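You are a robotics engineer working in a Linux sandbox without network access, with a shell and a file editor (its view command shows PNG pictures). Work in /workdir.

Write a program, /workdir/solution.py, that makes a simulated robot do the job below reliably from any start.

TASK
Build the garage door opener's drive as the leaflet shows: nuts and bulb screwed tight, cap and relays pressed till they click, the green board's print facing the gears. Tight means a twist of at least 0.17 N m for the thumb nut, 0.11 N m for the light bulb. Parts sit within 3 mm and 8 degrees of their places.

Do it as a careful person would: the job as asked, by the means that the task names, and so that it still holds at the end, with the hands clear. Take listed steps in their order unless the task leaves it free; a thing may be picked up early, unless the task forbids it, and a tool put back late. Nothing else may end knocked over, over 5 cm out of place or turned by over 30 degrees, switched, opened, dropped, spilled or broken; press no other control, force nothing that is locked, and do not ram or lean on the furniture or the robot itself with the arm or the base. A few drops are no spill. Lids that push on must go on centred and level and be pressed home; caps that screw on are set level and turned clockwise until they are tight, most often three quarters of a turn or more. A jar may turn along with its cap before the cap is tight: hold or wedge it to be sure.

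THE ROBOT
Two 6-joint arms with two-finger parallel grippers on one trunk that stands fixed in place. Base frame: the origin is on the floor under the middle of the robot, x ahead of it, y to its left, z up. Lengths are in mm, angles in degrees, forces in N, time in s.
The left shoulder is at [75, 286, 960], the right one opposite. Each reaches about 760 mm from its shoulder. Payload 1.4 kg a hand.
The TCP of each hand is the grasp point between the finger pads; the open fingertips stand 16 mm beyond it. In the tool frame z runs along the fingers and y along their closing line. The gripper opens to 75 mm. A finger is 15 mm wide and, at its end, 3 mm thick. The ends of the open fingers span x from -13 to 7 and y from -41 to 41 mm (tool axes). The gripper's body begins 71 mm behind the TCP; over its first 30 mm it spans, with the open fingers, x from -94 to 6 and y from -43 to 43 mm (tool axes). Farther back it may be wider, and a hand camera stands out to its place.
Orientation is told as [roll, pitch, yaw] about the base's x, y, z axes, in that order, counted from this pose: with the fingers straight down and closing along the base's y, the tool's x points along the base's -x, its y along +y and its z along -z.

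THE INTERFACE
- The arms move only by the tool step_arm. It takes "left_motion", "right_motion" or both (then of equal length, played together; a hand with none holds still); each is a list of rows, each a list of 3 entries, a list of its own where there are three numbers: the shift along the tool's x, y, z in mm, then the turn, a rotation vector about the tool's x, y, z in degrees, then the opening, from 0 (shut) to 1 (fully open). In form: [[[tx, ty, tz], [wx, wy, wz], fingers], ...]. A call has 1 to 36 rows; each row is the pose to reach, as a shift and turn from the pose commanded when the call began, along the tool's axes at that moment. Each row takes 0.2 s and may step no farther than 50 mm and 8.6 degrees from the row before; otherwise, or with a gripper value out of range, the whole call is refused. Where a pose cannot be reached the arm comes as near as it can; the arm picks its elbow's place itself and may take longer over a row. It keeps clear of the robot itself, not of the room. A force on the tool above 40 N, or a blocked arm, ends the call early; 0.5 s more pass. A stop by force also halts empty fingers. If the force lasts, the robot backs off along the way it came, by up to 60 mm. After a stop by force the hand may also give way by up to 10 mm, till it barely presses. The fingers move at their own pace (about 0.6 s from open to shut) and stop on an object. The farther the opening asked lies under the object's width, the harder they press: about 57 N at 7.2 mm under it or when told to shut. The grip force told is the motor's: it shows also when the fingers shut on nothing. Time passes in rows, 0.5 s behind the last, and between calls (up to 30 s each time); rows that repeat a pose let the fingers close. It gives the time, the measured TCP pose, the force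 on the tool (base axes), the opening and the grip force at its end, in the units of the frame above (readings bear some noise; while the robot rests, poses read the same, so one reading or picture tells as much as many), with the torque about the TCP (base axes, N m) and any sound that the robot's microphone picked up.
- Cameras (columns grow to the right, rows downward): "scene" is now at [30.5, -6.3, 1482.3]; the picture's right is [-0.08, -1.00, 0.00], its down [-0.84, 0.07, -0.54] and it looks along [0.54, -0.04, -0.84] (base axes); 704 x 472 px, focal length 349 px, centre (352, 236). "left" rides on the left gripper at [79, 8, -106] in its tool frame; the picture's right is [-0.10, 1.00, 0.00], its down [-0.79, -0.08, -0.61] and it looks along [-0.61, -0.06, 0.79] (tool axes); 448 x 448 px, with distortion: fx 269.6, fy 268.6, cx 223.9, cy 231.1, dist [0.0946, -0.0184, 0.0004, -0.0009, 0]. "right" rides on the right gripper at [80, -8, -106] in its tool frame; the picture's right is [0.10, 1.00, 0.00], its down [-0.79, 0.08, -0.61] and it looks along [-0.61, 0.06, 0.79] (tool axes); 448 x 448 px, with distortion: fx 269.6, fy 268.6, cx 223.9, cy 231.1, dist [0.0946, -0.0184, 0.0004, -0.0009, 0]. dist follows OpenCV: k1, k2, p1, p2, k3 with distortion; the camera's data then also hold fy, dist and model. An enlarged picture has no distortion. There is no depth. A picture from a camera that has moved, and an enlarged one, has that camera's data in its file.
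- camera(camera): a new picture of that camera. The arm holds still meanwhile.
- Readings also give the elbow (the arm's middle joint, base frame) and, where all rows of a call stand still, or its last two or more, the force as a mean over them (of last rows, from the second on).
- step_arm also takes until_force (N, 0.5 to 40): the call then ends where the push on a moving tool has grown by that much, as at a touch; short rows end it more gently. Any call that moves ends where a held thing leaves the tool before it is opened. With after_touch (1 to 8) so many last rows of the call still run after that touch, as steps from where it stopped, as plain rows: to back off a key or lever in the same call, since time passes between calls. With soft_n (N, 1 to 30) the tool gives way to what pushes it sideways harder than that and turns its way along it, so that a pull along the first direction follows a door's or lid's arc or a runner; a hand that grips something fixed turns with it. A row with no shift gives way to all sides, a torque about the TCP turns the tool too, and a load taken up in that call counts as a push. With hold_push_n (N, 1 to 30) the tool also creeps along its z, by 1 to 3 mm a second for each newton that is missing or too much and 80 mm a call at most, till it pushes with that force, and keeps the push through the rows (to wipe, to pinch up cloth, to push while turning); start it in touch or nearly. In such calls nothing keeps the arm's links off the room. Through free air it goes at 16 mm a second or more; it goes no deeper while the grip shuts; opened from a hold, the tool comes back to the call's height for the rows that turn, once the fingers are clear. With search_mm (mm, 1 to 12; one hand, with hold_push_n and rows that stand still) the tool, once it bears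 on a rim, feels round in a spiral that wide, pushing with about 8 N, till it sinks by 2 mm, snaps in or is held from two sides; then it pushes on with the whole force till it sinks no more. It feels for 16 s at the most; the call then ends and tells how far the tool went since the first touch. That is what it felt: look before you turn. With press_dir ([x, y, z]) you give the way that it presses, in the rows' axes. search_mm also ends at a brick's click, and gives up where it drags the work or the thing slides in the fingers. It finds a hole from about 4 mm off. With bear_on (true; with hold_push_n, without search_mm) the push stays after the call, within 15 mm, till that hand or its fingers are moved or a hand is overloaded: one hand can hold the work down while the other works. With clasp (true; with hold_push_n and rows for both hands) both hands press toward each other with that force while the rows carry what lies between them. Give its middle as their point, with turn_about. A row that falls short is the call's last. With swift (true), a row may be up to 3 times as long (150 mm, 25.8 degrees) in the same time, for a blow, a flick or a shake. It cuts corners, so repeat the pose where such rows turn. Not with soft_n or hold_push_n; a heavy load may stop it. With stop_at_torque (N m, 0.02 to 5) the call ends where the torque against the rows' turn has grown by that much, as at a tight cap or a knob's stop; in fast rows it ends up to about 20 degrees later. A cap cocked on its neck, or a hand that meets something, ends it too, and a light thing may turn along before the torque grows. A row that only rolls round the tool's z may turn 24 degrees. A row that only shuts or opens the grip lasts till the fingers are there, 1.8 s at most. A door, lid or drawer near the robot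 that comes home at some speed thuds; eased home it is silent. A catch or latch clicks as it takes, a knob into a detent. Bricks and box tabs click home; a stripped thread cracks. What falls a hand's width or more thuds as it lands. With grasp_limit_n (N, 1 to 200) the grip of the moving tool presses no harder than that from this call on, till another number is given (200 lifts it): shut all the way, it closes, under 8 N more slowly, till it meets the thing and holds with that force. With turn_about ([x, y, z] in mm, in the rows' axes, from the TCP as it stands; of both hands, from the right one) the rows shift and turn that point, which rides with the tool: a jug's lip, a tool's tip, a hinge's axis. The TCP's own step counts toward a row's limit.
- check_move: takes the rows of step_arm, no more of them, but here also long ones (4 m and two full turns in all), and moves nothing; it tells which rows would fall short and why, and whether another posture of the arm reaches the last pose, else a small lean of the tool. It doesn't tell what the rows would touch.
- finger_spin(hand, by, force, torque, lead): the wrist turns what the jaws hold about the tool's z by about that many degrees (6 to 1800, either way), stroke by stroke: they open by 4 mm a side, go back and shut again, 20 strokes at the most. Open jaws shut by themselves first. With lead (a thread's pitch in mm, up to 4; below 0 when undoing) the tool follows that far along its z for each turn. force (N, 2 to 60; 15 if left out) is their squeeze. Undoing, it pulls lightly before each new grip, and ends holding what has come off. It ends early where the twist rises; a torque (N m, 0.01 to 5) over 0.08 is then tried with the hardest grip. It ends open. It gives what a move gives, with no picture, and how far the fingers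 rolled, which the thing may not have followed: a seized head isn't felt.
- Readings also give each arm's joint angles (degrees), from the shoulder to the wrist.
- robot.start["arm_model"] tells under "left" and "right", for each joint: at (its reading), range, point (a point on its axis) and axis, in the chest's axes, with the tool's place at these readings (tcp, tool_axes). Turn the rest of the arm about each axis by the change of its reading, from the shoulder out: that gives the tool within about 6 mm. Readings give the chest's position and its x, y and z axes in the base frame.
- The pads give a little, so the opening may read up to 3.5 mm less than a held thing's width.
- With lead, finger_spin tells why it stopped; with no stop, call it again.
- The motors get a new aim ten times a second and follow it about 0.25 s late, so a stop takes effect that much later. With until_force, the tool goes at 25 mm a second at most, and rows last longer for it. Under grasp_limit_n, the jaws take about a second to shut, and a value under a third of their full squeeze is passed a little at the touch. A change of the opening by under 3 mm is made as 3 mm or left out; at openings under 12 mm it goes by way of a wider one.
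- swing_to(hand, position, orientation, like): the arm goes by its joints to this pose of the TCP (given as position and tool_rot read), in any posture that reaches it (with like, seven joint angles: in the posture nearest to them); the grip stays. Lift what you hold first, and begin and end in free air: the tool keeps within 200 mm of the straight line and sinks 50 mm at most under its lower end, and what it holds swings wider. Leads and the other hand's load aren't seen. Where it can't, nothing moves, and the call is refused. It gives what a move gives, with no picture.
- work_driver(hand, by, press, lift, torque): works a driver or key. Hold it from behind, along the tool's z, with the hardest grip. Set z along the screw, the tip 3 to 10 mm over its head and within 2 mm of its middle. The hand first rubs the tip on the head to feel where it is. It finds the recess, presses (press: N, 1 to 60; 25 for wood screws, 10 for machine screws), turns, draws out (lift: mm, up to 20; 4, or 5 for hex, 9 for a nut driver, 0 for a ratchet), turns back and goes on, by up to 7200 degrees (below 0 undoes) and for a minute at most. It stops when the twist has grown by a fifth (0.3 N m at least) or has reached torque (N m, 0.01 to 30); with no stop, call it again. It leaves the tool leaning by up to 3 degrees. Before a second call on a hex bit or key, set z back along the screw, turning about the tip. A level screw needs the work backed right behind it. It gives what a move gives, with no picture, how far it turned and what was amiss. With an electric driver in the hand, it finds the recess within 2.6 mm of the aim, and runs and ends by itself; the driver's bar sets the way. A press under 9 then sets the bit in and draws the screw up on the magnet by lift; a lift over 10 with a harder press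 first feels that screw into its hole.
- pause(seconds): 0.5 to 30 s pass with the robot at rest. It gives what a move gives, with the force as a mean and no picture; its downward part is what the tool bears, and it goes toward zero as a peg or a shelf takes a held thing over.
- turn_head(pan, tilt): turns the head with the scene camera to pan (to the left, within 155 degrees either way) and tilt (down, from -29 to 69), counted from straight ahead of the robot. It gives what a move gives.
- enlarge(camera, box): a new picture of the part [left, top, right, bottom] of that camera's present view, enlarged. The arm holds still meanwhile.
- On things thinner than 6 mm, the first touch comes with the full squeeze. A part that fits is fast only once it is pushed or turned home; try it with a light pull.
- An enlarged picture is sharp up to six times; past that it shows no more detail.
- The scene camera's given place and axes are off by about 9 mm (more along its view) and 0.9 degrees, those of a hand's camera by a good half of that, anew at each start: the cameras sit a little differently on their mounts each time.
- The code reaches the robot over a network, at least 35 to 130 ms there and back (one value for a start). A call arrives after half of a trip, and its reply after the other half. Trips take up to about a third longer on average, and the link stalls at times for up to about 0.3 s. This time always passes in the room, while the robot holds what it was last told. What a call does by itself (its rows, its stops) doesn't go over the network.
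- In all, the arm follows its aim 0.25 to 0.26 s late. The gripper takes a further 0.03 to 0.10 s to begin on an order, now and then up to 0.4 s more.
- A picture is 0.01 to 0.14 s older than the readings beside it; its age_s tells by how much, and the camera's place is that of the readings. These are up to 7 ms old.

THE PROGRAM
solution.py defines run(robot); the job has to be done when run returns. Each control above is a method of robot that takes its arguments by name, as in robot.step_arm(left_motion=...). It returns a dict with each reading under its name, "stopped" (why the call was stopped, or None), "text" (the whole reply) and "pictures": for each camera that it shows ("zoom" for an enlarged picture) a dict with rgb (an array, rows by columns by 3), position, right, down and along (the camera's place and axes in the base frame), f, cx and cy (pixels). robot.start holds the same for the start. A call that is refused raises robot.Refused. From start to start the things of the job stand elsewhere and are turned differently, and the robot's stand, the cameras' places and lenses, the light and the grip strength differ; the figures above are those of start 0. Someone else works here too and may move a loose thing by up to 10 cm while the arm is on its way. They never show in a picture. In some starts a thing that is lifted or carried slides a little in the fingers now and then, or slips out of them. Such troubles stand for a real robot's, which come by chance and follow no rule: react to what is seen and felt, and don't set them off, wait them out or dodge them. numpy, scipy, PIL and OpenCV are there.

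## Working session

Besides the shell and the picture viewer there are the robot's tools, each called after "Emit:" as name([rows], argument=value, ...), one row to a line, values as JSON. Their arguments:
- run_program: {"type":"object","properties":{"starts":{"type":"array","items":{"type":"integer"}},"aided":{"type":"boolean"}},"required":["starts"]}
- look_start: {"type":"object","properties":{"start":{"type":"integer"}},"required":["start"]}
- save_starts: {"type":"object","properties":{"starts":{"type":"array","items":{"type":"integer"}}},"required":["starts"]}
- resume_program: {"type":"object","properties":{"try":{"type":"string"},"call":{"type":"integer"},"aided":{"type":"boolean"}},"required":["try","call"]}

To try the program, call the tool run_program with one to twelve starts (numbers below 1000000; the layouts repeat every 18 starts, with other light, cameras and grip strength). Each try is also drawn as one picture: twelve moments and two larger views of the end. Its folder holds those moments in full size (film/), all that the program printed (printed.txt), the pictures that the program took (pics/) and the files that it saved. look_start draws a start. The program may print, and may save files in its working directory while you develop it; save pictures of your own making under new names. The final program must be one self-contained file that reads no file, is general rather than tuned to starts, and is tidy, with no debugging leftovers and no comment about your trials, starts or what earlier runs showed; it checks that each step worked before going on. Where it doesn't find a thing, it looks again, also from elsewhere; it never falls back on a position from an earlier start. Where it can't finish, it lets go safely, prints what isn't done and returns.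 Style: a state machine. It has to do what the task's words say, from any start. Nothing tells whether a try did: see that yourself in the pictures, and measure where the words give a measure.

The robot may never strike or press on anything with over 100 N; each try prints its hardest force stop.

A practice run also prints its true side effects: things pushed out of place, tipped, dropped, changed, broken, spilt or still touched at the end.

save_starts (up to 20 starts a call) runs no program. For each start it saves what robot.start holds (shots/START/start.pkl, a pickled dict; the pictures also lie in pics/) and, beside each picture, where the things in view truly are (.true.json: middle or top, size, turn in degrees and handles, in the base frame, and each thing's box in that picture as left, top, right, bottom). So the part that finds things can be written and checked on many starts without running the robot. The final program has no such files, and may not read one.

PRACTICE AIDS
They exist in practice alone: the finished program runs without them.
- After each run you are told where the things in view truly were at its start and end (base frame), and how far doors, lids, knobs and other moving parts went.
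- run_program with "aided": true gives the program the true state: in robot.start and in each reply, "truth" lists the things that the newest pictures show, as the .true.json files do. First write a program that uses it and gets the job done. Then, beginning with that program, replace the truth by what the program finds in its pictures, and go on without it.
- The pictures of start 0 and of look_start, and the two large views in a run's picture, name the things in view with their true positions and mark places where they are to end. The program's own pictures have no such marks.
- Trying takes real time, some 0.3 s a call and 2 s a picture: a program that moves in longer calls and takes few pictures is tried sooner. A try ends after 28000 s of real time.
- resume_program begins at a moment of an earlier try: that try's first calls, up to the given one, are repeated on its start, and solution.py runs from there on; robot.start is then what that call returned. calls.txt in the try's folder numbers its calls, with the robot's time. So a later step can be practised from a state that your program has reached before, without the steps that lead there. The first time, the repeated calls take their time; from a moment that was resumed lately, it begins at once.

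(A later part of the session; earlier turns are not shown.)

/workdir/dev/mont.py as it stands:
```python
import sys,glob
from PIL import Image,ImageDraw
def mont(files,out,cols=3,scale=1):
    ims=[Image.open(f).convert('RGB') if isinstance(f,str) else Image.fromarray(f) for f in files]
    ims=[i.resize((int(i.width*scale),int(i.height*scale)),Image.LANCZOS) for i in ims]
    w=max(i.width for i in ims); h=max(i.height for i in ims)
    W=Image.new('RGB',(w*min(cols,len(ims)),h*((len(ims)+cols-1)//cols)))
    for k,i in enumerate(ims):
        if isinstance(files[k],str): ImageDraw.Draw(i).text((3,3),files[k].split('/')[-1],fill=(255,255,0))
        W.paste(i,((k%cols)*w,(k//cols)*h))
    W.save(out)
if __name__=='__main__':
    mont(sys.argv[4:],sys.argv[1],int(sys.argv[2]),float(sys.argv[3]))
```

```bash
cd /workdir; cat src/g_hand.py
```

```text
# ---------------------------------------------------------------------------------------------
# A hand: it moves by joint aims that make up for friction, and pushes by aiming past its place
# ---------------------------------------------------------------------------------------------
class Hand:
    ROW_SHIFT, ROW_TURN, ROWS = 46.0, 8.0, 36

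    def __init__(self, robot, side):
        self.robot, self.side = robot, side
        self.linkage = Linkage(robot.start, side)
        self.calibration = Calibration(self.linkage)
        self.opening, self.squeeze = 1.0, 200
        self.sag = np.zeros(6)
        self.sounds, self.held, self.retreat = '', None, None
        self.note(robot.start)
        self.aim = None
        self.lens = robot.start['pictures'][side]
        self.mount = inv(self.read_pose) @ View(self.lens).T
        outward = 1 if side == 'left' else -1
        self.home = pose(aim(40 * outward, 0), (190, 510 * outward, 960))

    def note(self, reply):
        self.reply = reply
        self.read_pose = pose(from_rpy(reply[self.side + '_tool_rot']), reply[self.side + '_position'])
        q = self.linkage.angles(reply[self.side + '_joint angles'])
        miss = difference(self.read_pose, self.linkage.forward(q))
        self.q = q + np.clip(np.linalg.lstsq(self.linkage.jacobian(q), miss, rcond=1e-4)[0], -0.5, 0.5)
        self.gap = reply[self.side + '_finger_gap']
        self.sounds += ' '.join(line for line in reply['text'].splitlines() if 'sound' in line or 'heard' in line)

    @property
    def tool(self):
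        return self.calibration.tool(self.q)

    def joints(self, T):
        return self.calibration.joints(T)

    # Moving

    def swing(self, T):
        """Goes by the robot's own means to a pose as the joints read it, which makes the aim known."""
        self.note(self.robot.swing_to(hand=self.side, position=T[:3, 3].tolist(),
                                      orientation=[float(a) for a in to_rpy(T[:3, :3])]))
        self.aim = self.linkage.inverse(T)

    def play(self, aims, **options):
        """Sends joint aims as rows, with more rows between them where a step would be too long."""
        if self.aim is None:
            self.swing(self.read_pose)
        aims = np.r_[[self.aim], aims]
        poses = self.linkage.forward(aims)
        steps = difference(poses[1:], poses[:-1])
        parts = np.ceil(np.maximum(norm(steps[:, :3]) / self.ROW_SHIFT, norm(steps[:, 3:]) / self.ROW_TURN) + 1e-6)
        aims = np.concatenate([np.linspace(a, b, int(n) + 1)[1:] for a, b, n in zip(aims, aims[1:], parts)])
        for batch in np.array_split(aims, (len(aims) - 1) // self.ROWS + 1):
            relative = inv(self.linkage.forward(self.aim)) @ self.linkage.forward(batch)
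            rows = [[T[:3, 3].tolist(), rotvec(T).tolist(), self.opening] for T in relative]
            self.note(self.robot.step_arm(**{self.side + '_motion': rows}, **options))
            self.aim = batch[-1]
            if self.reply['stopped']:
                self.aim = None
                raise Trouble(f'the {self.side} arm was stopped: {self.reply["stopped"]}')

    def trail(self, path):
        """The aims that drag the sticky joints along a path of joint angles."""
        lead = np.zeros(6) if self.aim is None else np.clip(self.aim - self.q - self.sag, -FRICTION, FRICTION)
        aims = []
        for q, step in zip(path, np.diff(np.r_[[self.q], path], axis=0)):
            lead = np.clip(lead + 4 * step, -FRICTION, FRICTION)
            aims.append(q + lead + self.sag)
        return np.array(aims)

    def paced(self, path, pace):
        """One posture for each row along a path, starting and ending gently; pace is mm a row at most."""
        path = np.r_[[self.q], path]
        poses = self.linkage.forward(path)
        steps = difference(poses[1:], poses[:-1])
        way = np.r_[0, np.cumsum(np.maximum(norm(steps[:, :3]), norm(steps[:, 3:]) * 5.5) + 1e-6)]
        speed = np.ones(int(way[-1] / pace) + 4)
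        speed = np.minimum(speed, np.minimum(np.arange(len(speed)) + 1, np.arange(len(speed), 0, -1) * 0.7 - 0.4) / 3)
        done = np.cumsum(speed) / speed.sum() * way[-1]
        return np.stack([np.interp(done, way, column) for column in path.T], -1)

    def follow(self, path, pace=38, within=1.6):
        """Goes along a path of postures, and makes sure that it has arrived within so many degrees."""
        if not np.isfinite(path).all():
            raise Trouble(f'the {self.side} arm cannot reach that far')
        self.play(self.trail(self.paced(path, pace)))
        debug_follow(self, path[-1])
        if abs(self.q - path[-1]).max() > within:
            self.swing(self.read_pose)
            if abs(self.q - path[-1]).max() > within + 2:
                raise Trouble(f'the {self.side} arm has fallen short')

    def line(self, T, start=None):
        """The postures along the straight way to a pose."""
        start = self.tool if start is None else start
        return self.joints(np.array([nudged(start, t * difference(T, start)) for t in np.linspace(0, 1, 9)[1:]]))

    def glide(self, T, pace=20):
        """Goes straight to a pose in free air, and learns from where it comes to rest."""
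        path = self.line(T)
        self.follow(path, pace)
        self.sag = np.clip(self.sag + 0.3 * (path[-1] - self.q), -1, 1)

    def settle(self, T, within=0.9):
        """Corrects the joints that have stuck short of a pose."""
        goal = self.joints(T)
        if norm(difference(T, self.tool)[:3]) > within and np.isfinite(goal).all():
            miss = goal - self.q
            pulling = np.sign(miss) == np.sign(self.aim - self.q - self.sag)
            aims = np.where(pulling, self.aim + miss, goal + self.sag + np.sign(miss) * FRICTION)
            self.play([np.where(abs(miss) > 0.1, aims, self.aim)])

    def relax(self):
        """Takes off any push."""
        if self.aim is None:
            self.swing(self.read_pose)
        elif abs(self.aim - self.q - self.sag).max() > 1:
            self.play(np.linspace(self.aim, self.q + self.sag, 4)[1:])

    def back_off(self):
        """Goes straight back to where it last was free."""
        if self.retreat is not None:
            self.relax()
            self.follow(self.line(self.retreat), 14, within=3)
            self.retreat = None

    def exerted(self):
        """The force and the torque about the TCP that the joints' give stands for."""
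        J = self.linkage.jacobian(self.q) * np.repeat([1 / 1000 / DEG, 1], 3)[:, None]
        return np.linalg.solve(J.T, (self.aim - self.q - self.sag) * STIFFNESS)

    def pushing(self, q, point, force, torque=(0, 0, 0)):
        """How far the aim must lie past the posture q to exert a force at a point, and a torque."""
        J = self.linkage.jacobian(q)
        torque = np.add(torque, cross(point - self.calibration.tool(q)[:3, 3], force) / 1000)
        return (J[:3].T @ np.asarray(force, float) / 1000 / DEG + J[3:].T @ torque) / STIFFNESS

    # The fingers

    def set_gap(self, gap, **options):
        self.opening = float(np.clip(gap / FULLY_OPEN, 0, 1))
        self.note(self.robot.step_arm(**{self.side + '_motion': [[[0, 0, 0], [0, 0, 0], self.opening]]}, **options))

    def grip(self, squeeze):
        options = {} if squeeze == self.squeeze else dict(grasp_limit_n=squeeze)
        self.squeeze = squeeze
        self.set_gap(0, **options)

    def spheres(self):
        return hand_spheres(self.gap)

    # The camera

    def look(self, point=None, radius=0.0):
        """A picture of all the camera sees, or of so much around a point. The fingers are masked."""
        size = np.array(self.lens['rgb'].shape[1::-1])
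        box = [0, 0, *map(int, size)]
        if point is not None:
            local = apply(inv(self.tool @ self.mount), point + radius * np.r_[np.eye(3), -np.eye(3)])
            uv = local[:, :2] / np.maximum(local[:, 2:], 20)
            square = np.minimum(np.sum(uv ** 2, 1, keepdims=True), 1.5)
            k1, k2 = self.lens['dist'][:2] if 'dist' in self.lens else (0, 0)
            box = zoom_box(uv * (1 + k1 * square + k2 * square ** 2) * self.lens['f'] + (self.lens['cx'], self.lens['cy']), size)
        view = View(self.robot.enlarge(camera=self.side, box=box)['pictures']['zoom'], steady=False)
        view.T = self.tool @ self.mount
        return view

    def in_the_way(self):
        return [(finger_solids(self.gap), self.tool)]

    def find_fingers(self):
        """Learns how the camera sits on the hand, from the open fingers' outline."""
        view = self.look()
        match = search(finger_outline(), [self.tool], view, spread(6, 0.5), 55, reaches=(20, 14, 10, 7, 5, 3))[0]
        debug(self.side, 'fingers', round(match.score, 2), difference(inv(match.X) @ view.T, self.mount))
        if match.score > 0.65:
            self.mount = inv(match.X) @ view.T
        return match.score > 0.65

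    def look_at(self, kind, X, margin):
        return self.look(apply(X, kind.middle), np.hypot(kind.width, kind.height) / 2 + margin)

    def sight(self, kind, view, X, others, shift=3.0, turn=4.0, rivals=()):
        """Fits a part that is about at X, or else in a rival pose. Rivals come in groups: their poses, how
        far they may be tilted, and a bonus to their score."""
        middle, others = apply(X, kind.middle), others + self.in_the_way()
        matches = []
        for poses, tilt, bonus in [([X], turn, 0), *rivals]:
            stiffness = recentred(spread(shift, (tilt, tilt, max(tilt, turn))), X[:3, 3] - middle)
            match = kind.sightings(poses, view, stiffness, 2.5 * shift * view.scale(middle), others)[0]
            matches.append((match.evidence + bonus * match.count ** 0.5, match))
        match = max(matches, key=lambda entry: entry[0])[1]
        debug_sight(self, kind, view, match, X)
        return match

    def take_bearings(self, world, doubt=4.0):
        """Learns from the chassis where the hand truly is; tells how far off it was, or None."""
        view, chassis = self.look(), world.chassis.X
        others = self.in_the_way() + [(thing.shape, thing.X) for thing in [*world.placed.values(), *world.loose]]
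        others += [(self.held.shape, self.tool @ self.held.X)] if self.held else []
        match = search(CHASSIS, [chassis], view, spread(doubt, doubt / 4), 3 * doubt, others, turning=True)[0]
        match = fit(CHASSIS, match.X, [view], match.X, spread(doubt, doubt / 4), (5, 3, 3), others)
        before = self.tool
        seen = chassis @ inv(match.X) @ before
        debug_bearings(self, view, match, difference(seen, before))
        if match.score < 0.45 or match.count < 100:
            return None
        self.calibration.learn(self.q, seen, recentred(match.information, before[:3, 3] - match.X[:3, 3]))
        return norm(difference(seen, before)[:3])
```

```bash
cd /workdir; cat src/h_plan.py
```

```text
# ---------------------------------------------------------------------------------------------
# Planning: which hand takes a part how, whether it must change hands, and the ways between
# ---------------------------------------------------------------------------------------------
NEVER = 1e3
HOVER = 65.0          # over a part before it is taken
ABOVE_ENTRY = 22.0    # over the place where a part enters its seat
HANDOVER_COST = 12.0


def slack_cost(slack):
    return np.where(slack < 2.5, NEVER, np.maximum(0, 16 - slack) ** 2 / 40)


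def clearance_cost(clearance, least=-2.0):
    return np.where(clearance < least, NEVER, np.maximum(0, 8 - clearance) ** 2 / 8 + 20 * np.maximum(0, 1 - clearance))


def load_spheres(kind, X):
    """Small spheres on the skin of a part whose pose in the hand is X."""
    points = apply(X, kind.skin[::3])
    return np.c_[points, np.ones(len(points))]


class Grips:
    """All the ways to hold a kind of part. G holds the tool's poses in the part's frame, by family and spin.
    A family that comes at the part askew has a square one as its parent."""

    def __init__(self, kind):
        families, skews = [], [(0, 0), (0, -16), (0, 16)] + ([] if kind.round else [(-16, 0), (16, 0)])
        for (azimuth, width, at, cost), lean in itertools.product(kind.grips, range(-170, 181, 10)):
            globe, parent = kind is BULB and width > 40, len(families)
            for twist, tilt in [(0, t) for t in (0, -12, 12, -24, 24, -36, 36)] if globe else skews:
                R = turns(2, azimuth + twist) @ turns(0, tilt) @ aim(0, lean)
                G = pose(R, at * EZ if np.isscalar(at) else at) @ pose(at=-GRIP_POINT)
                askew = bool(twist or tilt) and not globe
                spheres = hand_spheres(width + 3 + 6 * askew)
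                if (kind.shape.distance(apply(G, spheres[:, :3])) - spheres[:, 3]).min() > 0.2:
                    families.append((G, width + 4 * askew, cost + 10 * askew + abs(tilt) / 15, lean, parent))
                elif len(families) == parent:
                    break
        G, self.width, self.cost, self.lean, self.parent = map(np.array, zip(*families))
        self.G, self.square = kind.spins @ G[:, None], self.parent == np.arange(len(G))

    def spheres(self):
        """The half open hand in the part's frame, for each square family and spin: centres and radii."""
        hands = np.array([hand_spheres(width + 7) for width in self.width[self.square]])
        return np.array([apply(G, hand[:, :3]) for G, hand in zip(self.G[self.square], hands)]), hands[:, None, :, 3]

    def takeover(self, held, width):
        """By family and spin, the cost of gripping the part beside a hand that has it already."""
        mine, (centres, radii), costs = hand_spheres(width + 3), self.spheres, np.full(self.G.shape[:2], NEVER)
        gaps = (scipy.spatial.distance.cdist(apply(held, mine[:, :3]), centres.reshape(-1, 3)) - mine[:, 3:]).min(0)
        costs[self.square] = clearance_cost((gaps.reshape(centres.shape[:3]) - radii).min(2), 1.0)
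        return costs

    def crossing(self):
        """For each two families, the least cost of a takeover from the first to the second."""
        rows = {k: self.takeover(self.G[k, 0], self.width[k]).min(1) for k in set(self.parent)}
        return np.array([rows[k] for k in self.parent])


grips_of = functools.lru_cache(None)(Grips)


def pose_costs(world, hand, poses, spheres, lifts, skip=None):
    """What it costs to bring the tool down to each pose from so much higher up."""
    flat = poses.reshape(-1, 4, 4)
    cost = np.zeros(len(flat))
    for lift in (0, max(lifts)):
        live = cost < NEVER
        cost[live] = np.maximum(cost[live], slack_cost(hand.linkage.slack(hand.joints(shifted(flat[live], lift * EZ)))))
    clearance = np.full(len(flat), 99.0)
    for lift in lifts:
        live = (cost < NEVER) & (clearance > -2)
        if live.any():
            clearance[live] = np.minimum(clearance[live], world.clearance(shifted(flat[live], lift * EZ), spheres, skip, 8))
    return (cost + clearance_cost(clearance)).reshape(poses.shape[:-2])


def seating(world, hand, step, G, width):
    """For tool poses in the part's frame: the cost of seating the part so, and how short it is let go."""
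    poses, spheres = world.seat(step) @ G, hand_spheres(width + 6)
    lifts = np.array([0, step.entry / 2, step.clear + ABOVE_ENTRY])
    shorts = [0.0] if step.click else [short for short in (0.0, 2.0, 4.0, 8.0, 12.0) if short < max(4.5, step.entry / 2)]
    costs = [pose_costs(world, hand, shifted(poses, short * EZ), spheres, np.maximum(lifts - short, 0)) + 1.2 * short
             for short in shorts]
    lean = np.arccos(np.clip(-G[..., 2, 2], -1, 1)) / DEG
    return np.min(costs, 0) + (lean / 35) ** 2 + (G[..., 2, 0] > 0.1), np.take(shorts, np.argmin(costs, 0))


def family_costs(world, hand, step):
    """For each family of grips, the least cost of seating the part with it."""
    grips = grips_of(step.kind)
    costs = np.full(len(grips.G), NEVER)
    for width in set(grips.width):
        some = (grips.width == width) & (abs(grips.lean) <= 80) & grips.square
        if some.any():
            costs[some] = seating(world, hand, step, grips.G[some], width)[0].min(1)
    return costs[grips.parent] + grips.cost


MEETINGS = np.array([pose(aim(bearing, lean, roll), (x, y, 990)) @ pose(at=-GRIP_POINT)
                     for x, y in ((400, 0), (470, 0), (380, 90), (380, -90))
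                     for bearing in range(-120, 121, 20) for lean in range(-10, 111, 20) for roll in range(-60, 61, 20)])
Handover = collections.namedtuple('Handover', 'cost giving G width')


def plan_handover(kind, giver, taker, held, width, worth):
    """Where the giver, whose pose in the part's frame is held, offers the part, and how the taker grips it.
    The worth of each family of grips is what it costs the taker to go on with it."""
    grips, best = grips_of(kind), Handover(NEVER, None, None, None)
    meetings = MEETINGS[giver.linkage.slack(giver.joints(MEETINGS)) > 8]
    giving = slack_cost(np.minimum(*(giver.linkage.slack(giver.joints(meetings @ pose(at=-back * EZ))) for back in (0, 50))))
    options = grips.takeover(held, width) + worth[:, None]
    for family, spin in zip(*np.unravel_index(np.argsort(options, None)[:150], options.shape)):
        cost, G = options[family, spin], grips.G[family, spin]
        if cost >= best.cost:
            break
        taking = meetings @ inv(held) @ G
        slack = taker.linkage.slack(taker.joints(taking))
        live = slack > 3
        slack[live] = np.minimum(slack[live], taker.linkage.slack(taker.joints(taking[live] @ pose(at=-HOVER * EZ))))
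        costs = cost + giving + slack_cost(slack - 3) + taking[:, 2, 2] + (meetings[:, 2, 2] + 1)
        if costs.min() < best.cost:
            best = Handover(costs.min(), meetings[np.argmin(costs)], G, grips.width[family])
    return best


Pick = collections.namedtuple('Pick', 'cost hand family G width gap')
NO_PICK = Pick(NEVER, *[None] * 5)


class Plan:
    """What each hand can do toward one step."""

    def __init__(self, world, hands, step):
        self.world, self.hands, self.step, self.grips = world, hands, step, grips_of(step.kind)
        self.seating = {hand: family_costs(world, hand, step) for hand in hands}
        self.failures = {hand: np.zeros(len(self.grips.G)) for hand in hands}

    def other(self, hand):
        return self.hands[self.hands[0] is hand]

    def worth(self):
        """By hand and family, the cost of getting the part seated, changing hands as often as need be."""
        worth = self.seating
        for _ in range(4):
            worth = {hand: np.minimum(self.seating[hand], self.grips.cost + HANDOVER_COST
                                      + (self.grips.crossing + worth[self.other(hand)]).min(1)) for hand in self.hands}
        return worth

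    def handover(self, giver, held, width):
        taker = self.other(giver)
        return plan_handover(self.step.kind, giver, taker, held, width, self.worth[taker])

    def picks(self, hand, thing, near):
        """For each family, the best way for this hand to take the part; where room is short, with the fingers
        opened less, or less far down."""
        grips, best = self.grips, {}
        for width, (room, back, cost) in itertools.product(set(grips.width), ((14, 0, 0), (8, 0, 1.5), (6, 3, 6))):
            families, gap = np.flatnonzero(grips.width == width), min(max(width + room, 16), FULLY_OPEN)
            G = grips.G[families] @ pose(at=-back * EZ)
            poses = thing.X @ G
            costs = pose_costs(self.world, hand, poses, hand_spheres(gap), (0, 25, HOVER), thing) + cost
            costs += (np.arccos(np.clip(-poses[..., 2, 2], -1, 1)) / DEG / 45) ** 2 + 4 * self.failures[hand][families, None]
            costs += 0 if near is None else norm(difference(poses, near)[..., 3:]) / 15
            for family, row, ways in zip(families, costs, G):
                if row.min() < best.get(family, NO_PICK).cost:
                    best[family] = Pick(row.min(), hand, family, ways[np.argmin(row)], width, gap)
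        return list(best.values())

    def pick(self, thing, hands, near=None):
        """The best way to take a part, all told. If a tool pose is given, grips that lie near it are preferred."""
        options = [option for hand in hands for option in self.picks(hand, thing, near)]
        direct = [option._replace(cost=option.cost + self.seating[option.hand][option.family]) for option in options]
        best = min(direct + [NO_PICK], key=lambda option: option.cost)
        if best.cost > HANDOVER_COST + 6:
            for option in sorted(options, key=lambda option: option.cost + self.worth[option.hand][option.family])[:10]:
                cost = option.cost + self.grips.cost[option.family] + HANDOVER_COST
                if cost < best.cost:
                    cost += self.handover(option.hand, option.G, option.width).cost
                    best = min(best, option._replace(cost=cost), key=lambda option: option.cost)
        return best


def viewpoint(world, hand, thing, earlier):
    """The cost and the tool's pose of a close look at a part's side and face, unlike the earlier views."""
    kind, middle = thing.kind, thing.middle
    outward, size = heading(middle - hand.linkage.base), max(kind.height, kind.width)
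    turn, lean, far = np.array(list(itertools.product(range(-90, 91, 15), range(0, 61, 10), (0, 30, 70)))).T
    poses = pose(aim(outward + turn, lean), middle) @ pose(at=-np.outer(45 + size / 2 + far, EZ) - 42 * EX)
    eyes = (poses @ hand.mount)[:, :3, 3]
    costs = pose_costs(world, hand, poses, hand_spheres(FULLY_OPEN) + (0, 0, 0, 8), (0, 20)) + far / 25 + abs(turn) / 90
    costs += 25 * (abs(unit(eyes - middle) @ thing.X[:3, :3] @ kind.face) - 0.7) ** 2
    for view in earlier:
        costs += np.maximum(0, 40 - angle(eyes - middle, view.T[:3, 3] - middle)) / 3
    skin, others = apply(thing.X, kind.skin[::4]), world.things(thing)
    others = [(other.shape, inv(other.X)) for other in others if other.distance(middle[None], 0)[0] < 120]
    best = np.argsort(costs)[:60]
    for k in best:
        hidden = [shape.hides(apply(back, skin), apply(back, eyes[k]), -1.0) for shape, back in others]
        costs[k] += 12 * np.any(hidden, 0).mean()
    k = best[np.argmin(costs[best])]
    return costs[k], poses[k]


def resting_place(world, hand):
    """The tool's pose that puts the held part down on a free spot of a tray, as steadily as can be."""
    kind = hand.held.kind
    grid = [(x, y, TRAY_TOP) for x in range(-75, 76, 25) for y in range(-75, 76, 25)]
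    spots = np.concatenate([apply(tray.X, grid) for tray in world.trays])
    rings = [np.c_[radius * AROUND + 6 * EZ, np.zeros(8)] for radius in range(5, 66, 10)]
    room = np.cumprod([world.clearance(pose(at=spots), ring) > 5 for ring in rings], 0).sum(0)
    crowding = 3 * np.maximum(0, max(kind.width, kind.height) / 20 + 3 - room) + abs(norm(spots - hand.linkage.base) - 480) / 30
    R = aim(*np.array(list(itertools.product(range(-90, 91, 30), range(-30, 81, 5), range(-45, 46, 15)))).T)
    X = pose(R) @ hand.held.X
    ups = np.concatenate([(rest @ kind.spins[:, :3, :3])[:, 2] for rest in kind.rests])
    unsteady = np.arccos(np.minimum((X[:, 2, :3] @ ups.T).max(1), 1)) / DEG / 2 + 2 * (R[:, 2, 2] - X[:, 2, 2])
    foot = np.c_[apply(X, kind.middle[None])[:, 0, :2], apply(X, kind.skin)[..., 2].min(1)]
    best = np.argsort(crowding)[:4]
    poses = pose(R, spots[best, None] - foot)
    costs = pose_costs(world, hand, poses, hand_spheres(hand.gap + 10), (1, HOVER)) + unsteady + crowding[best, None]
    if costs.min() >= NEVER:
        raise Trouble('there is no place to put the part down')
    return poses.reshape(-1, 4, 4)[np.argmin(costs)]


Stroke = collections.namedtuple('Stroke', 'cost hand G width angles')


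def plan_stroke(world, hands, step):
    """The hand and grip with which a part can be turned farthest, and the part's angles through a stroke."""
    grips, best = grips_of(step.kind), Stroke(NEVER, *[None] * 4)
    width, pitch = grips.width[0], 360 / len(step.kind.spins)
    families = np.flatnonzero(grips.square & (grips.width == width) & (grips.cost < 2) & (abs(grips.lean) <= 60))
    for hand in hands:
        poses = shifted(world.seat(step), EZ) @ grips.G[families]
        free = pose_costs(world, hand, poses, hand_spheres(width + 11), (0, step.rest + 12)) < 4
        for family, row in zip(families, free):
            for first in np.flatnonzero(row & ~np.roll(row, 1)):
                count = min(np.argmin(np.roll(row, -first)), 10)
                cost = grips.cost[family] + abs(grips.lean[family]) / 12 - count
                if count > 2 and cost < best.cost:
                    best = Stroke(cost, hand, grips.G[family, 0], width, pitch * (first + np.linspace(count - 1, 0, 2 * count)))
    if best.cost >= NEVER:
        raise Trouble('no hand can turn the part')
    return best


def route(world, hand, T, bystander=None):
    """Postures that take the hand, and what it holds, to a pose without coming near anything."""
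    spheres = np.r_[hand.spheres(), load_spheres(hand.held.kind, hand.held.X)] if hand.held else hand.spheres()
    start, goal = hand.tool, hand.joints(T)
    if not np.isfinite(goal).all():
        raise Trouble(f'the {hand.side} arm cannot reach that far')

    def room(path):
        poses = hand.calibration.tool(path)
        found = world.clearance(poses, spheres, enough=30).min()
        if bystander:
            theirs = bystander.spheres()
            gaps = scipy.spatial.distance.cdist(apply(poses, spheres[:, :3]).reshape(-1, 3), apply(bystander.tool, theirs[:, :3]))
            found = min(found, ((gaps - theirs[:, 3]).min(1) - np.tile(spheres[:, 3], len(poses))).min())
        return found

    def raised(end, rise):
        inward = unit((hand.linkage.base - end[:3, 3]) * (1, 1, 0))
        poses = shifted(end, max(0, min(rise, world.table + 110 + rise - end[2, 3])) * EZ + np.outer(np.arange(0, 200, 20), inward))
        return poses[np.argmax(hand.linkage.slack(hand.joints(poses)) > 2)]

    wanted, best = min(25, room(np.array([hand.q, goal])) - 2), (-NEVER, None)
    for first, last in sorted(itertools.product((0, 40, 90, 150), repeat=2), key=sum):
        up, down = hand.line(raised(start, first)), hand.line(T, raised(T, last))
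        path = np.r_[up, np.linspace(up[-1], hand.joints(raised(T, last)), 24), down]
        if np.isfinite(path).all():
            best = max(best, (room(path), path), key=lambda entry: entry[0])
            if best[0] >= wanted:
                break
    if best[0] < min(wanted, 4):
        raise Trouble(f'the {hand.side} hand finds no free way')
    return best[1]
```

```bash
cd /workdir; cat src/j_job.py
```

```text
# ---------------------------------------------------------------------------------------------
# The job, as a state machine
# ---------------------------------------------------------------------------------------------
State = enum.Enum('State', 'SURVEY CALIBRATE NEXT LOCATE STUDY APPROACH GRASP INSPECT HANDOVER SET_DOWN CARRY '
                           'INSERT PRESS START_THREAD RELEASE VERIFY SCREW RECOVER FINISH DONE')
SEEN = 0.42           # the least score of a sighting that is believed


class Job:
    TROUBLES_PER_STEP, HANDOVERS_PER_PICK = 10, 5

    def __init__(self, robot):
        self.world = World(robot)
        self.hands = [Hand(robot, 'left'), Hand(robot, 'right')]
        self.todo = list(STEPS)
        self.step = self.plan = self.hand = self.part = self.pick = None
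        self.spin, self.short, self.width = np.eye(4), 0.0, 0.0
        self.troubles = self.handovers = self.insertions = 0
        self.fastened = False

    def run(self, state=State.SURVEY):
        while state is not State.DONE:
            try:
                debug_state(self, state)
                state = getattr(self, state.name.lower())()
            except (Trouble, self.world.robot.Refused) as trouble:
                print(f'{self.step.name if self.step else "setting up"}: {trouble}')
                self.troubles += 1
                if self.troubles > self.TROUBLES_PER_STEP + 3:
                    break
                state = State.RECOVER if self.step and self.troubles <= self.TROUBLES_PER_STEP else State.FINISH
        print('not done: ' + ', '.join(step.name for step in self.todo) if self.todo else 'the drive is built')

    @property
    def kind(self):
        return self.step.kind

    def travel(self, hand, T):
        other = self.hands[self.hands[0] is hand]
        hand.follow(route(self.world, hand, T, other))

    def park(self, *hands):
        for hand in hands:
            if norm(hand.tool[:3, 3] - hand.home[:3, 3]) > 30:
                self.travel(hand, hand.home)

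    def missing(self):
        """How many parts of each kind are neither built in nor known to lie somewhere."""
        return collections.Counter(step.kind for step in self.todo) - collections.Counter(t.kind for t in self.world.loose)

    def bearings(self, hand, doubt=4.0):
        if hand.take_bearings(self.world, doubt) is None and hand.take_bearings(self.world, 15.0) is None:
            raise Trouble('the chassis is not to be seen')

    def sight(self, hand, thing, shift=3.0, turn=4.0, rivals=()):
        """Fits a part that is not in the hand, in a new picture."""
        view = hand.look_at(thing.kind, thing.X, 6 + 3 * shift)
        others = self.world.in_the_way(view, thing.middle, thing)
        return view, hand.sight(thing.kind, view, thing.X, others, shift, turn, rivals)

    def view_closely(self, thing, earlier):
        """Takes the hand that is best placed for it to where it sees a part well."""
        options = [(*viewpoint(self.world, hand, thing, earlier), hand) for hand in self.hands]
        cost, T, hand = min(options, key=lambda option: option[0] + norm(thing.middle - option[2].linkage.base) / 60)
        if cost >= NEVER:
            raise Trouble('no hand gets near the part')
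        self.park(self.plan.other(hand))
        hand.set_gap(FULLY_OPEN)
        self.travel(hand, T)
        return hand

    # Getting to know the bench and the hands

    def survey(self):
        world = self.world
        for hand in self.hands:
            hand.swing(hand.home)
        for pan, tilt in World.HEAD_POSES:
            world.turn_head(pan, tilt)
            if world.find_fixtures():
                world.review(afresh=True)
                world.find_parts(self.missing(), world.views, world.look_at)
                return State.CALIBRATE
        raise Trouble('the chassis and its trays are not to be seen')

    def calibrate(self):
        over = self.world.chassis.X[:3, 3] + 190 * EZ
        for hand in self.hands:
            hand.set_gap(FULLY_OPEN)
            bearing, doubt, fingers = heading(over - hand.linkage.base), 20.0, hand.find_fingers()
            for turn, lean, back in ((0, 20, 130), (35, 25, 90), (-35, 25, 90), (0, 45, 20)):
                self.travel(hand, pose(aim(bearing + turn, lean), over - back * level(bearing + turn / 2)))
                fingers = fingers or hand.find_fingers()
                if fingers and hand.take_bearings(self.world, doubt) is not None:
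                    doubt = 8.0
            self.park(hand)
            if not hand.calibration.sightings:
                raise Trouble(f'the {hand.side} camera finds neither its fingers nor the chassis')
        return State.NEXT

    def next(self):
        if not self.todo:
            return State.FINISH
        self.step, self.troubles, self.fastened = self.todo[0], 0, False
        self.plan = Plan(self.world, self.hands, self.step)
        return State.LOCATE

    # Finding and taking a part

    def locate(self):
        world = self.world
        self.park(*self.hands)
        world.review(afresh=not self.missing())
        world.follow_chassis()
        world.find_parts(self.missing(), world.views, world.look_at)
        if not any(thing.kind is self.kind for thing in world.loose):
            world.loose.clear()
            world.find_parts(collections.Counter([self.kind]), world.views, world.look_at)
            world.find_parts(self.missing(), world.views, world.look_at)
        parts = [thing for thing in world.loose if thing.kind is self.kind]
        if not parts:
            raise Trouble('the part is not to be seen')
        self.part = min(parts, key=lambda thing: (not self.near_seat(thing.X, 15), self.plan.pick(thing, self.hands).cost)
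                        ) if len(parts) > 1 else parts[0]
        return State.STUDY

    def rivals(self):
        """The other poses in which the part might lie."""
        kind, middle = self.kind, self.part.middle
        return [([kind.at(R, middle) for R in kind.rests], 0.7, 0.02), ([kind.at(R, middle) for R in kind.leans], 8, -0.04)]

    def adopt(self, hand, seen):
        """Takes a hand's sighting as the part's pose, and sets the hand right by where the part must rest."""
        kind, world, before = self.kind, self.world, hand.tool
        middle = apply(seen, kind.middle)
        for point, eye in ((self.part.middle, world.camera.T[:3, 3]), (middle, middle + 500 * EZ)):
            expected = apply(world.rested(kind, kind.at(seen[:3, :3], point), eye), kind.middle)
            if norm(expected - middle) < 8:
                hand.calibration.learn(hand.q, shifted(before, expected - middle), recentred(spread(1.5, 2), before[:3, 3] - middle))
                break
        self.part.X = hand.tool @ inv(before) @ seen

    def study(self):
        part, kind, views = self.part, self.kind, []
        while len(views) < 3:
            hand = self.view_closely(part, views)
            view, match = self.sight(hand, part, 6, 6, self.rivals())
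            views.append(view)
            if match.score > SEEN:
                self.adopt(hand, kind.oriented(view, match.X))
                if abs(unit(view.T[:3, 3] - part.middle) @ part.X[:3, :3] @ kind.face) > 0.42 or len(views) == 3:
                    self.hand = hand
                    return State.VERIFY if self.near_seat(part.X, 4) else State.APPROACH
            elif len(views) > 1:
                break
        self.world.mistakes.append((kind, part.middle))
        self.world.loose.remove(part)
        raise Trouble('the part is not where it seemed to be')

    def approach(self):
        part = self.part
        self.pick = self.plan.pick(part, self.hands)
        if self.pick.cost >= NEVER:
            raise Trouble('no hand can take the part')
        hand = self.hand = self.pick.hand
        self.park(self.plan.other(hand))
        hand.set_gap(max(self.pick.gap, 55))
        self.travel(hand, shifted(part.X @ self.pick.G, HOVER * EZ))
        match = self.sight(hand, part, 5, 4)[1]
        if match.score < SEEN:
            raise Trouble('the part is no longer where it was')
        self.adopt(hand, match.X)
        again = self.plan.pick(part, [hand], near=hand.tool)
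        self.pick = again if again.cost < NEVER else self.pick
        debug('pick', hand.side, self.pick.cost, 'lean', self.plan.grips.lean[self.pick.family], 'width', self.pick.width, self.pick.gap,
              'seat', self.plan.seating[hand][self.pick.family], 'tilt', angle(part.X[:3, 2], EZ), part.middle)
        if norm(difference(part.X @ self.pick.G, hand.tool)[3:]) > 15:
            self.travel(hand, shifted(part.X @ self.pick.G, HOVER * EZ))
        hand.retreat = shifted(part.X @ self.pick.G, HOVER * EZ)
        hand.set_gap(self.pick.gap if self.pick.gap > 40 else 40)
        hand.glide(shifted(part.X @ self.pick.G, 32 * EZ))
        match = self.sight(hand, part)[1]
        if match.score < SEEN:
            raise Trouble('the part is no longer where it was')
        part.X = match.X
        return State.GRASP

    def close_on(self, hand, X, G, width):
        """Shuts the fingers on a part, and checks by their gap that they have it."""
        hand.follow(hand.line(X @ G), 10, within=2.5)
        hand.settle(X @ G, 1.3)
        debug('reached', apply(inv(X @ G), hand.tool[:3, 3]))
        hand.grip(self.kind.squeeze)
        debug('closed', hand.gap, width, apply(inv(X @ G), hand.tool[:3, 3]))
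        if not -7 < hand.gap - width < 3 or hand.gap < 0.3:
            raise Trouble('the fingers did not close on the part')
        hand.held, self.width = Thing(self.kind.shape, inv(hand.tool) @ X, self.kind), hand.gap + 1
        hand.held.X[1, 3] = inv(G)[1, 3]

    def grasp(self):
        hand = self.hand
        self.plan.failures[hand] += abs(self.plan.grips.lean - self.plan.grips.lean[self.pick.family]) < 15
        hand.set_gap(self.pick.gap)
        self.close_on(hand, self.part.X, self.pick.G, self.pick.width)
        self.world.loose.remove(self.part)
        self.handovers = self.insertions = 0
        hand.back_off()
        return State.INSPECT

    def has_part(self, hand):
        return hand.held is not None and hand.gap > max(0.3, self.width - 9)

    def check_hold(self, hand, thorough=False):
        """Looks how the part sits in the fingers; tells by how far its ends have moved in them."""
        if not self.has_part(hand):
            raise Trouble('the part has left the fingers')
        kind, X = self.kind, hand.tool @ hand.held.X
        point, axis = apply(hand.tool, GRIP_POINT), hand.tool[:3, 1]
        view = hand.look_at(kind, X, 14)
        swung = [([turned(X, axis * a, point)], 3, -0.01) for a in (-8, -4, 4, 8)]
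        match = hand.sight(kind, view, X, [], 2.5, 3, swung if thorough else ())
        if match.score < 0.5:
            swung = [([turned(X, axis * a, point) for a in range(-60, 61, 10)], 8, -0.04)]
            match = max(match, hand.sight(kind, view, X, [], 6, 6, swung), key=lambda m: m.evidence)
        if match.score < SEEN - 0.05:
            raise Trouble('the part is not to be seen in the fingers')
        hand.held.X = inv(hand.tool) @ match.X
        ends = [0 * EZ, kind.height * EZ]
        return norm(apply(match.X, ends) - apply(X, ends)).max()

    def inspect(self):
        hand = self.hand
        self.check_hold(hand, thorough=True)
        costs, shorts = seating(self.world, hand, self.step, self.kind.spins @ inv(hand.held.X), self.width)
        best = np.argmin(costs)
        debug('seat cost', costs[best], shorts[best], 'held', hand.held.X[:3, 3], hand.held.X[:3, 2])
        if costs[best] >= NEVER:
            return State.HANDOVER if self.handovers < self.HANDOVERS_PER_PICK else State.SET_DOWN
        self.spin, self.short = self.kind.spins[best], shorts[best]
        return State.CARRY if self.insertions < 3 else State.SET_DOWN

    def handover(self):
        giver, taker = self.hand, self.plan.other(self.hand)
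        self.handovers += 1
        handover = self.plan.handover(giver, inv(giver.held.X), self.width)
        if handover.cost >= NEVER:
            return State.SET_DOWN
        self.park(taker)
        self.travel(giver, handover.giving)
        if self.check_hold(giver) > 4:
            return State.INSPECT
        X = giver.tool @ giver.held.X
        taker.set_gap(max(handover.width + 14, 55))
        self.travel(taker, X @ handover.G @ pose(at=-HOVER * EZ))
        taker.retreat = taker.tool
        for back, shift in ((HOVER, 6.0), (28, 3.0)):
            if back < HOVER:
                taker.set_gap(max(handover.width + 14, 40))
                taker.glide(X @ handover.G @ pose(at=-back * EZ))
            fingers = [(finger_solids(giver.gap), X @ inv(giver.held.X))]
            match = taker.sight(self.kind, taker.look_at(self.kind, X, 6 + 3 * shift), X, fingers, shift, 1.5)
            if match.score < SEEN - 0.05:
                raise Trouble('the other hand does not see the part')
            X = match.X
        taker.set_gap(max(handover.width + 9, 16))
        self.close_on(taker, X, handover.G, handover.width)
        giver.held, giver.retreat, taker.retreat, self.hand = None, giver.tool @ pose(at=-50 * EZ), None, taker
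        giver.set_gap(max(giver.gap + 10, 16))
        giver.back_off()
        self.park(giver)
        return State.INSPECT

    def put_down(self, hand):
        T = resting_place(self.world, hand)
        self.travel(hand, shifted(T, HOVER * EZ))
        hand.retreat = hand.tool
        hand.follow(hand.line(shifted(T, -3 * EZ)), 8, within=4)
        self.world.loose.append(Thing(self.kind.shape, T @ hand.held.X, self.kind))
        self.let_go(hand)

    def set_down(self):
        self.put_down(self.hand)
        raise Trouble('the part has been put down to be taken anew')

    def let_go(self, hand):
        """Takes off any push, opens the fingers and lifts them clear."""
        hand.relax()
        hand.set_gap(max(self.width + 7, 15))
        hand.held = None
        hand.back_off()

    # Seating it

    def over_seat(self, height, aside=(0, 0, 0), twist=0.0):
        """The tool's pose that has the held part so high over its seat."""
        X = self.world.seat(self.step) @ self.spin @ self.kind.spin(twist)
        return shifted(X, height * EZ + aside) @ inv(self.hand.held.X)

    def off_seat(self):
        """Where the held part's foot is, counted from its seat."""
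        return (self.hand.tool @ self.hand.held.X)[:3, 3] - self.world.seat(self.step)[:3, 3]

    def misplaced(self, X):
        """How far the part at X is from its seat sideways and upward, and by what angle it is turned from it."""
        kind, seat = self.kind, self.world.seat(self.step)
        off = apply(X, kind.middle) - apply(seat, kind.middle)
        ways = np.array([X, X @ kind.flip][:1 + kind.reversible])
        if kind.round:
            return norm(off[:2]), off[2], angle(ways[:, :3, 2], EZ).min()
        return norm(off[:2]), off[2], norm(difference(ways[:, None] @ kind.spins, seat)[..., 3:]).min()

    def near_seat(self, X, within):
        aside, up, turn = self.misplaced(X)
        return aside < within and -within < up < within + self.step.rest * bool(self.step.twist) and turn < 2.4 * within

    def carry(self):
        self.travel(self.hand, self.over_seat(self.step.clear + ABOVE_ENTRY))
        self.bearings(self.hand, 6.0)
        return State.INSPECT if self.check_hold(self.hand) > 4 else State.INSERT

    def bear_down(self, force, twists=(0, 0, 0, 0), aside=(0, 0, 0)):
        """Pushes the held part down, twisting it to and fro."""
        hand, height = self.hand, self.off_seat()[2]
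        path = hand.joints(np.array([self.over_seat(height, aside, twist) for twist in twists]))
        if not np.isfinite(path).all():
            path = np.tile(hand.q, (len(twists), 1))
        push = hand.pushing(hand.q, self.world.seat(self.step)[:3, 3] + height * EZ, -force * EZ)
        aims = path + hand.sag + push + np.clip(4 * np.diff(np.r_[path[:1], path], axis=0), -FRICTION, FRICTION)
        hand.play([(hand.aim + aims[0]) / 2, *aims])

    def lower(self, aside):
        """Lowers the held part toward its seat, working it past what it catches on. Tells if it has arrived."""
        hand, step = self.hand, self.step
        goal, stalls, drift = self.short + step.rest, 0, np.zeros(3)
        twists = (6 if self.kind.round else 2) * np.array([0, 1, 0, -1, 0, 1, 0, -1, 0])
        while stalls < 4:
            before = self.off_seat()
            if stalls:
                self.bear_down(2 + stalls, twists, aside + drift)
                drift -= 0.8 * (self.off_seat() - aside) * (1, 1, 0)
            else:
                stage = 11 if before[2] > step.entry - 5 else 25
                hand.follow(hand.line(self.over_seat(max(before[2] - stage, self.short - 2), aside)), stage / 2.2, within=5)
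            off = self.off_seat()
            debug('lowered', stalls, off, 'entry', step.entry)
            if norm(off[:2]) > 4.5 + off[2] / 30:
                return False
            if off[2] < min(goal + 2, step.entry - 3):
                return True
            stalls = 0 if before[2] - off[2] > (2.5 if stalls else 7.5) else stalls + 1
        return off[2] < min(goal + 4, step.entry - 4)

    def insert(self):
        hand, step = self.hand, self.step
        self.insertions += 1
        hand.retreat = self.over_seat(step.clear + ABOVE_ENTRY)
        for attempt in range(7):
            aside = 1.5 * level(137 * attempt + 60 * self.insertions) * (attempt > 0)
            hand.glide(self.over_seat(step.entry + 5, aside), 10)
            self.bearings(hand)
            if attempt and self.check_hold(hand) > 4:
                hand.back_off()
                return State.INSPECT
            for _ in range(3):
                if norm((self.off_seat() - aside)[:2]) < 0.8:
                    break
                hand.settle(self.over_seat(step.entry + 5, aside), 0)
            debug('aligned', attempt, self.off_seat(), aside)
            if self.lower(aside):
                return State.PRESS if step.click else State.START_THREAD if step.twist else State.RELEASE
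            hand.relax()
            hand.follow(hand.line(shifted(hand.tool, (step.entry + 5 - self.off_seat()[2]) * EZ)), 8, within=3)
        raise Trouble('the part does not go in')

    def press(self):
        hand = self.hand
        hand.sounds = ''
        for force in (7, 12, 17, 22, 27, 32):
            self.bear_down(force)
            debug('press', force, self.off_seat(), hand.sounds, hand.reply[hand.side + '_contact_force'])
            if 'click' in hand.sounds:
                self.fastened = True
                return State.RELEASE
            if norm(self.off_seat()[:2]) > 5:
                break
        return State.RELEASE

    def start_thread(self):
        """Gives the part its first turn before it is let go."""
        hand = self.hand
        twists = -np.arange(0, 120, 7.0)
        poses = np.array([self.over_seat(self.off_seat()[2], twist=twist) for twist in twists])
        free = np.r_[pose_costs(self.world, hand, poses, hand_spheres(self.width + 7), (0, 25)) < 8, False]
        twists = twists[:max(1, np.argmin(free))]
        self.bear_down(3, twists)
        self.spin = self.spin @ self.kind.spin(twists[-1])
        hand.retreat = shifted(hand.tool, 25 * EZ)
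        debug('started', twists[-1], self.off_seat(), hand.exerted())
        return State.RELEASE

    def release(self):
        hand, world = self.hand, self.world
        self.part = Thing(self.kind.shape, world.seat(self.step) @ self.spin, self.kind)
        if self.step.twist:
            self.part.X[2, 3] += self.off_seat()[2]
        world.loose.append(self.part)
        hand.retreat = shifted(hand.tool, min(40, hand.retreat[2, 3] - hand.tool[2, 3]) * EZ)
        self.let_go(hand)
        return State.VERIFY

    def verify(self):
        """Looks whether the part sits where it should, from other sides too if the first view leaves doubt."""
        hand, part, views = self.hand, self.part, []
        hand.set_gap(max(hand.gap, 55))
        while len(views) < 3:
            hand = self.view_closely(part, views) if views else hand
            self.bearings(hand, 6.0 if views else 4.0)
            view, match = self.sight(hand, part, 4, 3)
            views.append(view)
            debug('verify', match.score, apply(inv(self.world.chassis.X), match.X[:3, 3]) - self.step.seat[:3, 3], np.array(self.misplaced(match.X)))
            if match.score > SEEN and self.near_seat(match.X, 2.8):
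                part.X, self.hand = match.X, hand
                return State.SCREW if self.step.twist and not self.fastened else self.built_in()
        self.world.loose.remove(part)
        raise Trouble('the part does not sit in its place')

    def built_in(self):
        self.world.loose.remove(self.part)
        self.part.X = self.world.seat(self.step) @ self.spin
        self.world.placed[self.step] = self.part
        self.todo.remove(self.step)
        return State.NEXT

    def screw(self):
        return self.built_in()

    # Trouble and the end

    def free_hands(self):
        for hand in self.hands:
            if not self.has_part(hand):
                hand.held = None
                if hand.retreat is not None and hand.opening == 0:
                    hand.relax()
                    hand.set_gap(max(hand.gap + 9, 16))
        for hand in sorted(self.hands, key=lambda hand: hand.held is not None):
            hand.back_off()
        return next((hand for hand in self.hands if hand.held), None)

    def recover(self):
        holder = self.free_hands()
        if holder is None:
            return State.LOCATE
        self.hand = holder
        self.park(self.plan.other(holder))
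        return State.INSPECT if self.troubles % 3 else State.SET_DOWN

    def finish(self):
        holder = self.free_hands()
        if holder:
            self.put_down(holder)
        if self.world.chassis:
            self.park(*self.hands)
        return State.DONE


def run(robot):
    Job(robot).run()
```

```bash
cd /workdir/dev; cat prog.py dbg.py load.py lg.sh sub.py
```

```text
import collections,scipy.spatial.distance,itertools,enum,functools,numpy as np,cv2,glob,pickle,time,os
np.set_printoptions(precision=2,suppress=True,linewidth=200)
for _f in sorted(glob.glob('/workdir/src/[a-y]_*.py')): exec(compile(open(_f).read(),_f,'exec'))
exec(compile(open('/workdir/dev/dbg.py').read(),'/workdir/dev/dbg.py','exec'))
# debugging hooks (development only)
_log=open('log.txt','a',buffering=1); _n=[0]; _print=print; _job=[None]
def fmt(x):
    if isinstance(x,np.ndarray): return '['+' '.join(f'{a:.1f}' if abs(x).max()>1.001 else f'{a:.2f}' for a in x.ravel())+']'
    return f'{x:.2f}' if isinstance(x,(float,np.floating)) else str(x)
def debug(*a): _log.write('   '+' '.join(map(fmt,a))+'\n')
def print(*a): debug('!!',*a); _print(*map(fmt,a))
def debug_state(job,state):
    _job[0]=job; _log.write(f"{state.name} {job.step.name if job.step else ''} t={max(h.reply['clock'] for h in job.hands):.0f} call={getattr(job.world.robot,'n',0)} cpu={time.process_time():.0f}\n")
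    if state.name in('NEXT','INSPECT','CARRY','SCREW'): save_state(job,state)
def overlay(view,shape,X,others=()):
    im=view.rgb.copy(); _,uv,n,w=seen_edges(shape,X,view,others,most=3000)
    for u in uv: cv2.circle(im,tuple(np.rint(u*8).astype(int)),5,(255,0,255),-1,cv2.LINE_AA,3)
    return im
def snap(tag,view,im,data):
    _n[0]+=1; os.makedirs('dbg',exist_ok=True); cv2.putText(im,f'{_n[0]} {tag}',(3,14),0,.5,(0,255,255),1,cv2.LINE_AA)
    cv2.imwrite(f'dbg/{_n[0]:03d}.jpg',im[...,::-1]); pickle.dump(dict(tag=tag,pic=getattr(_job[0].world.robot,'npic',0),T=view.T,**data),open(f'dbg/{_n[0]:03d}.pkl','wb')); return _n[0]
def debug_sight(hand,kind,view,match,X):
    n=snap(f'{kind.name} {match.score:.2f}',view,overlay(view,kind.shape,match.X,hand.in_the_way()),dict(kind=kind.name,X=match.X,X0=X,tool=hand.tool,gap=hand.gap,score=match.score,held=hand.held is not None))
    debug(f'#{n} sight',hand.side[0],match.score,int(match.count),apply(match.X,kind.middle)-apply(X,kind.middle),'turn',round(float(angle(match.X[:3,2],X[:3,2])),1))
def debug_bearings(hand,view,match,d):
    n=snap(f'chassis {match.score:.2f}',view,overlay(view,CHASSIS,match.X,hand.in_the_way()),dict(X=match.X,q=hand.q,tool=hand.tool,gap=hand.gap))
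    debug(f'#{n} bearings',hand.side[0],match.score,int(match.count),d)
class Counted:
    def __init__(s,robot,n=0): s.r=robot; s.n=n; s.npic=0; s.start=robot.start; s.Refused=robot.Refused
    def __getattr__(s,k):
        f=getattr(s.r,k)
        def g(**a):
            s.n+=1; r=f(**a)
            if k in('enlarge','camera'): s.npic=s.n
            extra=[l for l in r['text'].splitlines() if not l.startswith(('clock','left','right','chest','head pan'))] if k in('step_arm','swing_to','finger_spin') else []
            if extra: debug('TEXT',' / '.join(extra)[:300])
            return r
        return g
class _P(pickle.Pickler):
    def persistent_id(s,o):
        if isinstance(o,Counted): return 'robot'
        if isinstance(o,Kind): return ('k',KINDS.index(o))
        if isinstance(o,Step): return ('s',STEPS.index(o))
        if isinstance(o,Plan): return 'plan'
        if isinstance(o,Shape):
            for i,k in enumerate(KINDS):
                if k.shape is o: return ('h',i)
            if o is CHASSIS: return 'chassis'
def save_state(job,state):
    os.makedirs('st',exist_ok=True)
    cam=job.world.camera; cam.fields={}; cam.soft=None
    with open(f'st/{job.world.robot.n}.pkl','wb') as f: _P(f).dump(({k:v for k,v in job.__dict__.items() if not callable(v)},state.name))
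def load_state(robot,path):
    class U(pickle.Unpickler):
        def persistent_load(s,p):
            if p=='robot': return robot
            if p=='plan': return None
            if p=='chassis': return CHASSIS
            return {'k':lambda i:KINDS[i],'s':lambda i:STEPS[i],'h':lambda i:KINDS[i].shape}[p[0]](p[1])
    d,state=U(open(path,'rb')).load(); job=Job.__new__(Job); job.__dict__.update(d); robot.n=int(os.path.basename(path)[:-4])
    if job.step: job.plan=Plan(job.world,job.hands,job.step)
    return job,State[state]
def debug_found(kind,found):
    m=max([f[0] for f in found],default=0)
    if m<.85 or getattr(_job[0],'step',None): debug('found',kind.name,np.array([f[0] for f in found]+[0]),*([max(found,key=lambda f:f[0])[1][:3,3]] if found else []))
def debug_follow(hand,q):
    if abs(hand.q-q).max()>1: debug('lag',hand.side[0],hand.q-q)
def dev_run(robot,only=None,resume=None,skip=True):
    "runs the job; a failed step is skipped so that later ones get tried"
    global print
    R=Counted(robot); out=[]; print=lambda *a:(debug('!!',*a),out.append(' '.join(map(fmt,a))))
    if resume: job,state=load_state(R,resume)
    else: job,state=Job(R),State.SURVEY
    _job[0]=job; nxt=job.next; failed=[]
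    def next_():
        while only and job.todo and not only(job.todo[0]):
            st=job.todo.pop(0); job.skipped=getattr(job,'skipped',[])+[st]
        return nxt()
    job.next=next_; job.missing=lambda:collections.Counter(s.kind for s in job.todo+getattr(job,'skipped',[]))-collections.Counter(t.kind for t in job.world.loose)
    try:
        while True:
            job.run(state)
            if not(skip and job.todo and job.step): break
            failed.append(job.todo.pop(0).name); state=State.NEXT
            if STEPS.index(job.step)<8: job.todo=[s for s in job.todo if STEPS.index(s)>11]
    except Exception:
        import traceback; debug(traceback.format_exc()); _print(traceback.format_exc()[-500:])
    _print('failed:',failed,'troubles:',len([o for o in out if ': ' in o and 'not done' not in o]))
import collections,scipy.spatial.distance,itertools,enum,functools,numpy as np,cv2,json,glob,pickle,sys,os,time
from PIL import Image,ImageDraw
sys.path.insert(0,'/workdir/dev')
from mont import mont
np.set_printoptions(precision=2,suppress=True,linewidth=200)
for _f in sorted(glob.glob('/workdir/src/[a-y]_*.py')): exec(compile(open(_f).read(),_f,'exec'))
def loadpic(f):
    d=json.load(open(f[:-4]+'.json')); d['rgb']=np.array(Image.open(f).convert('RGB')); return d
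def draw(view,items,scale=2,text='',im=None):
    im=cv2.resize(view.rgb,None,fx=scale,fy=scale,interpolation=cv2.INTER_CUBIC)
    for k,(sh,X) in enumerate(items):
        _,uv,n,w=seen_edges(sh,X,view,[it for j,it in enumerate(items) if j!=k],most=5000)
        for u in uv: cv2.circle(im,tuple(np.rint(((u+.5)*scale-.5)*8).astype(int)),5,[(255,0,255),(0,255,0),(0,200,255)][min(k,1) if k<2 else 1+k%2],-1,cv2.LINE_AA,3)
    cv2.putText(im,text,(3,14),0,.5,(255,255,0),1,cv2.LINE_AA)
    return im
def debug(*a): pass
debug_found=debug_follow=debug_sight=debug_bearings=debug_state=debug
#!/bin/bash
# lg.sh run 'from pattern' lines : compact log excerpt
grep -v 'TEXT stops so far: [0-9]*$' /workdir/runs/$1/log.txt | grep -m1 -A${3:-60} "$2" | sed -E 's/ cpu=.*//; s/^([A-Z_]+) .* t=[0-9]+ call=/\1@/; s/ entry [0-9.]+//; s/(bearings . [0-9.]+) [0-9]+ \[([^ ]+ [^ ]+ [^ ]+).*/\1 [\2]/; s/ \[0.00 0.00 0.00\]//; s/^ +//' | cut -c1-130 | awk '/^[A-Z_]+@/{printf "\n%s ",$0;next}{printf "| %s ",$0}'; echo
def sub(f,a,b):
    f='/workdir/src/'+f; s=open(f).read(); assert s.count(a)==1,(f,s.count(a),a); open(f,'w').write(s.replace(a,b))
def between(f,a,b,new):
    f='/workdir/src/'+f; s=open(f).read(); assert s.count(a)==1,(f,s.count(a),a); i=s.index(a); j=s.index(b,i) if b else len(s); open(f,'w').write(s[:i]+new+s[j:])
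```

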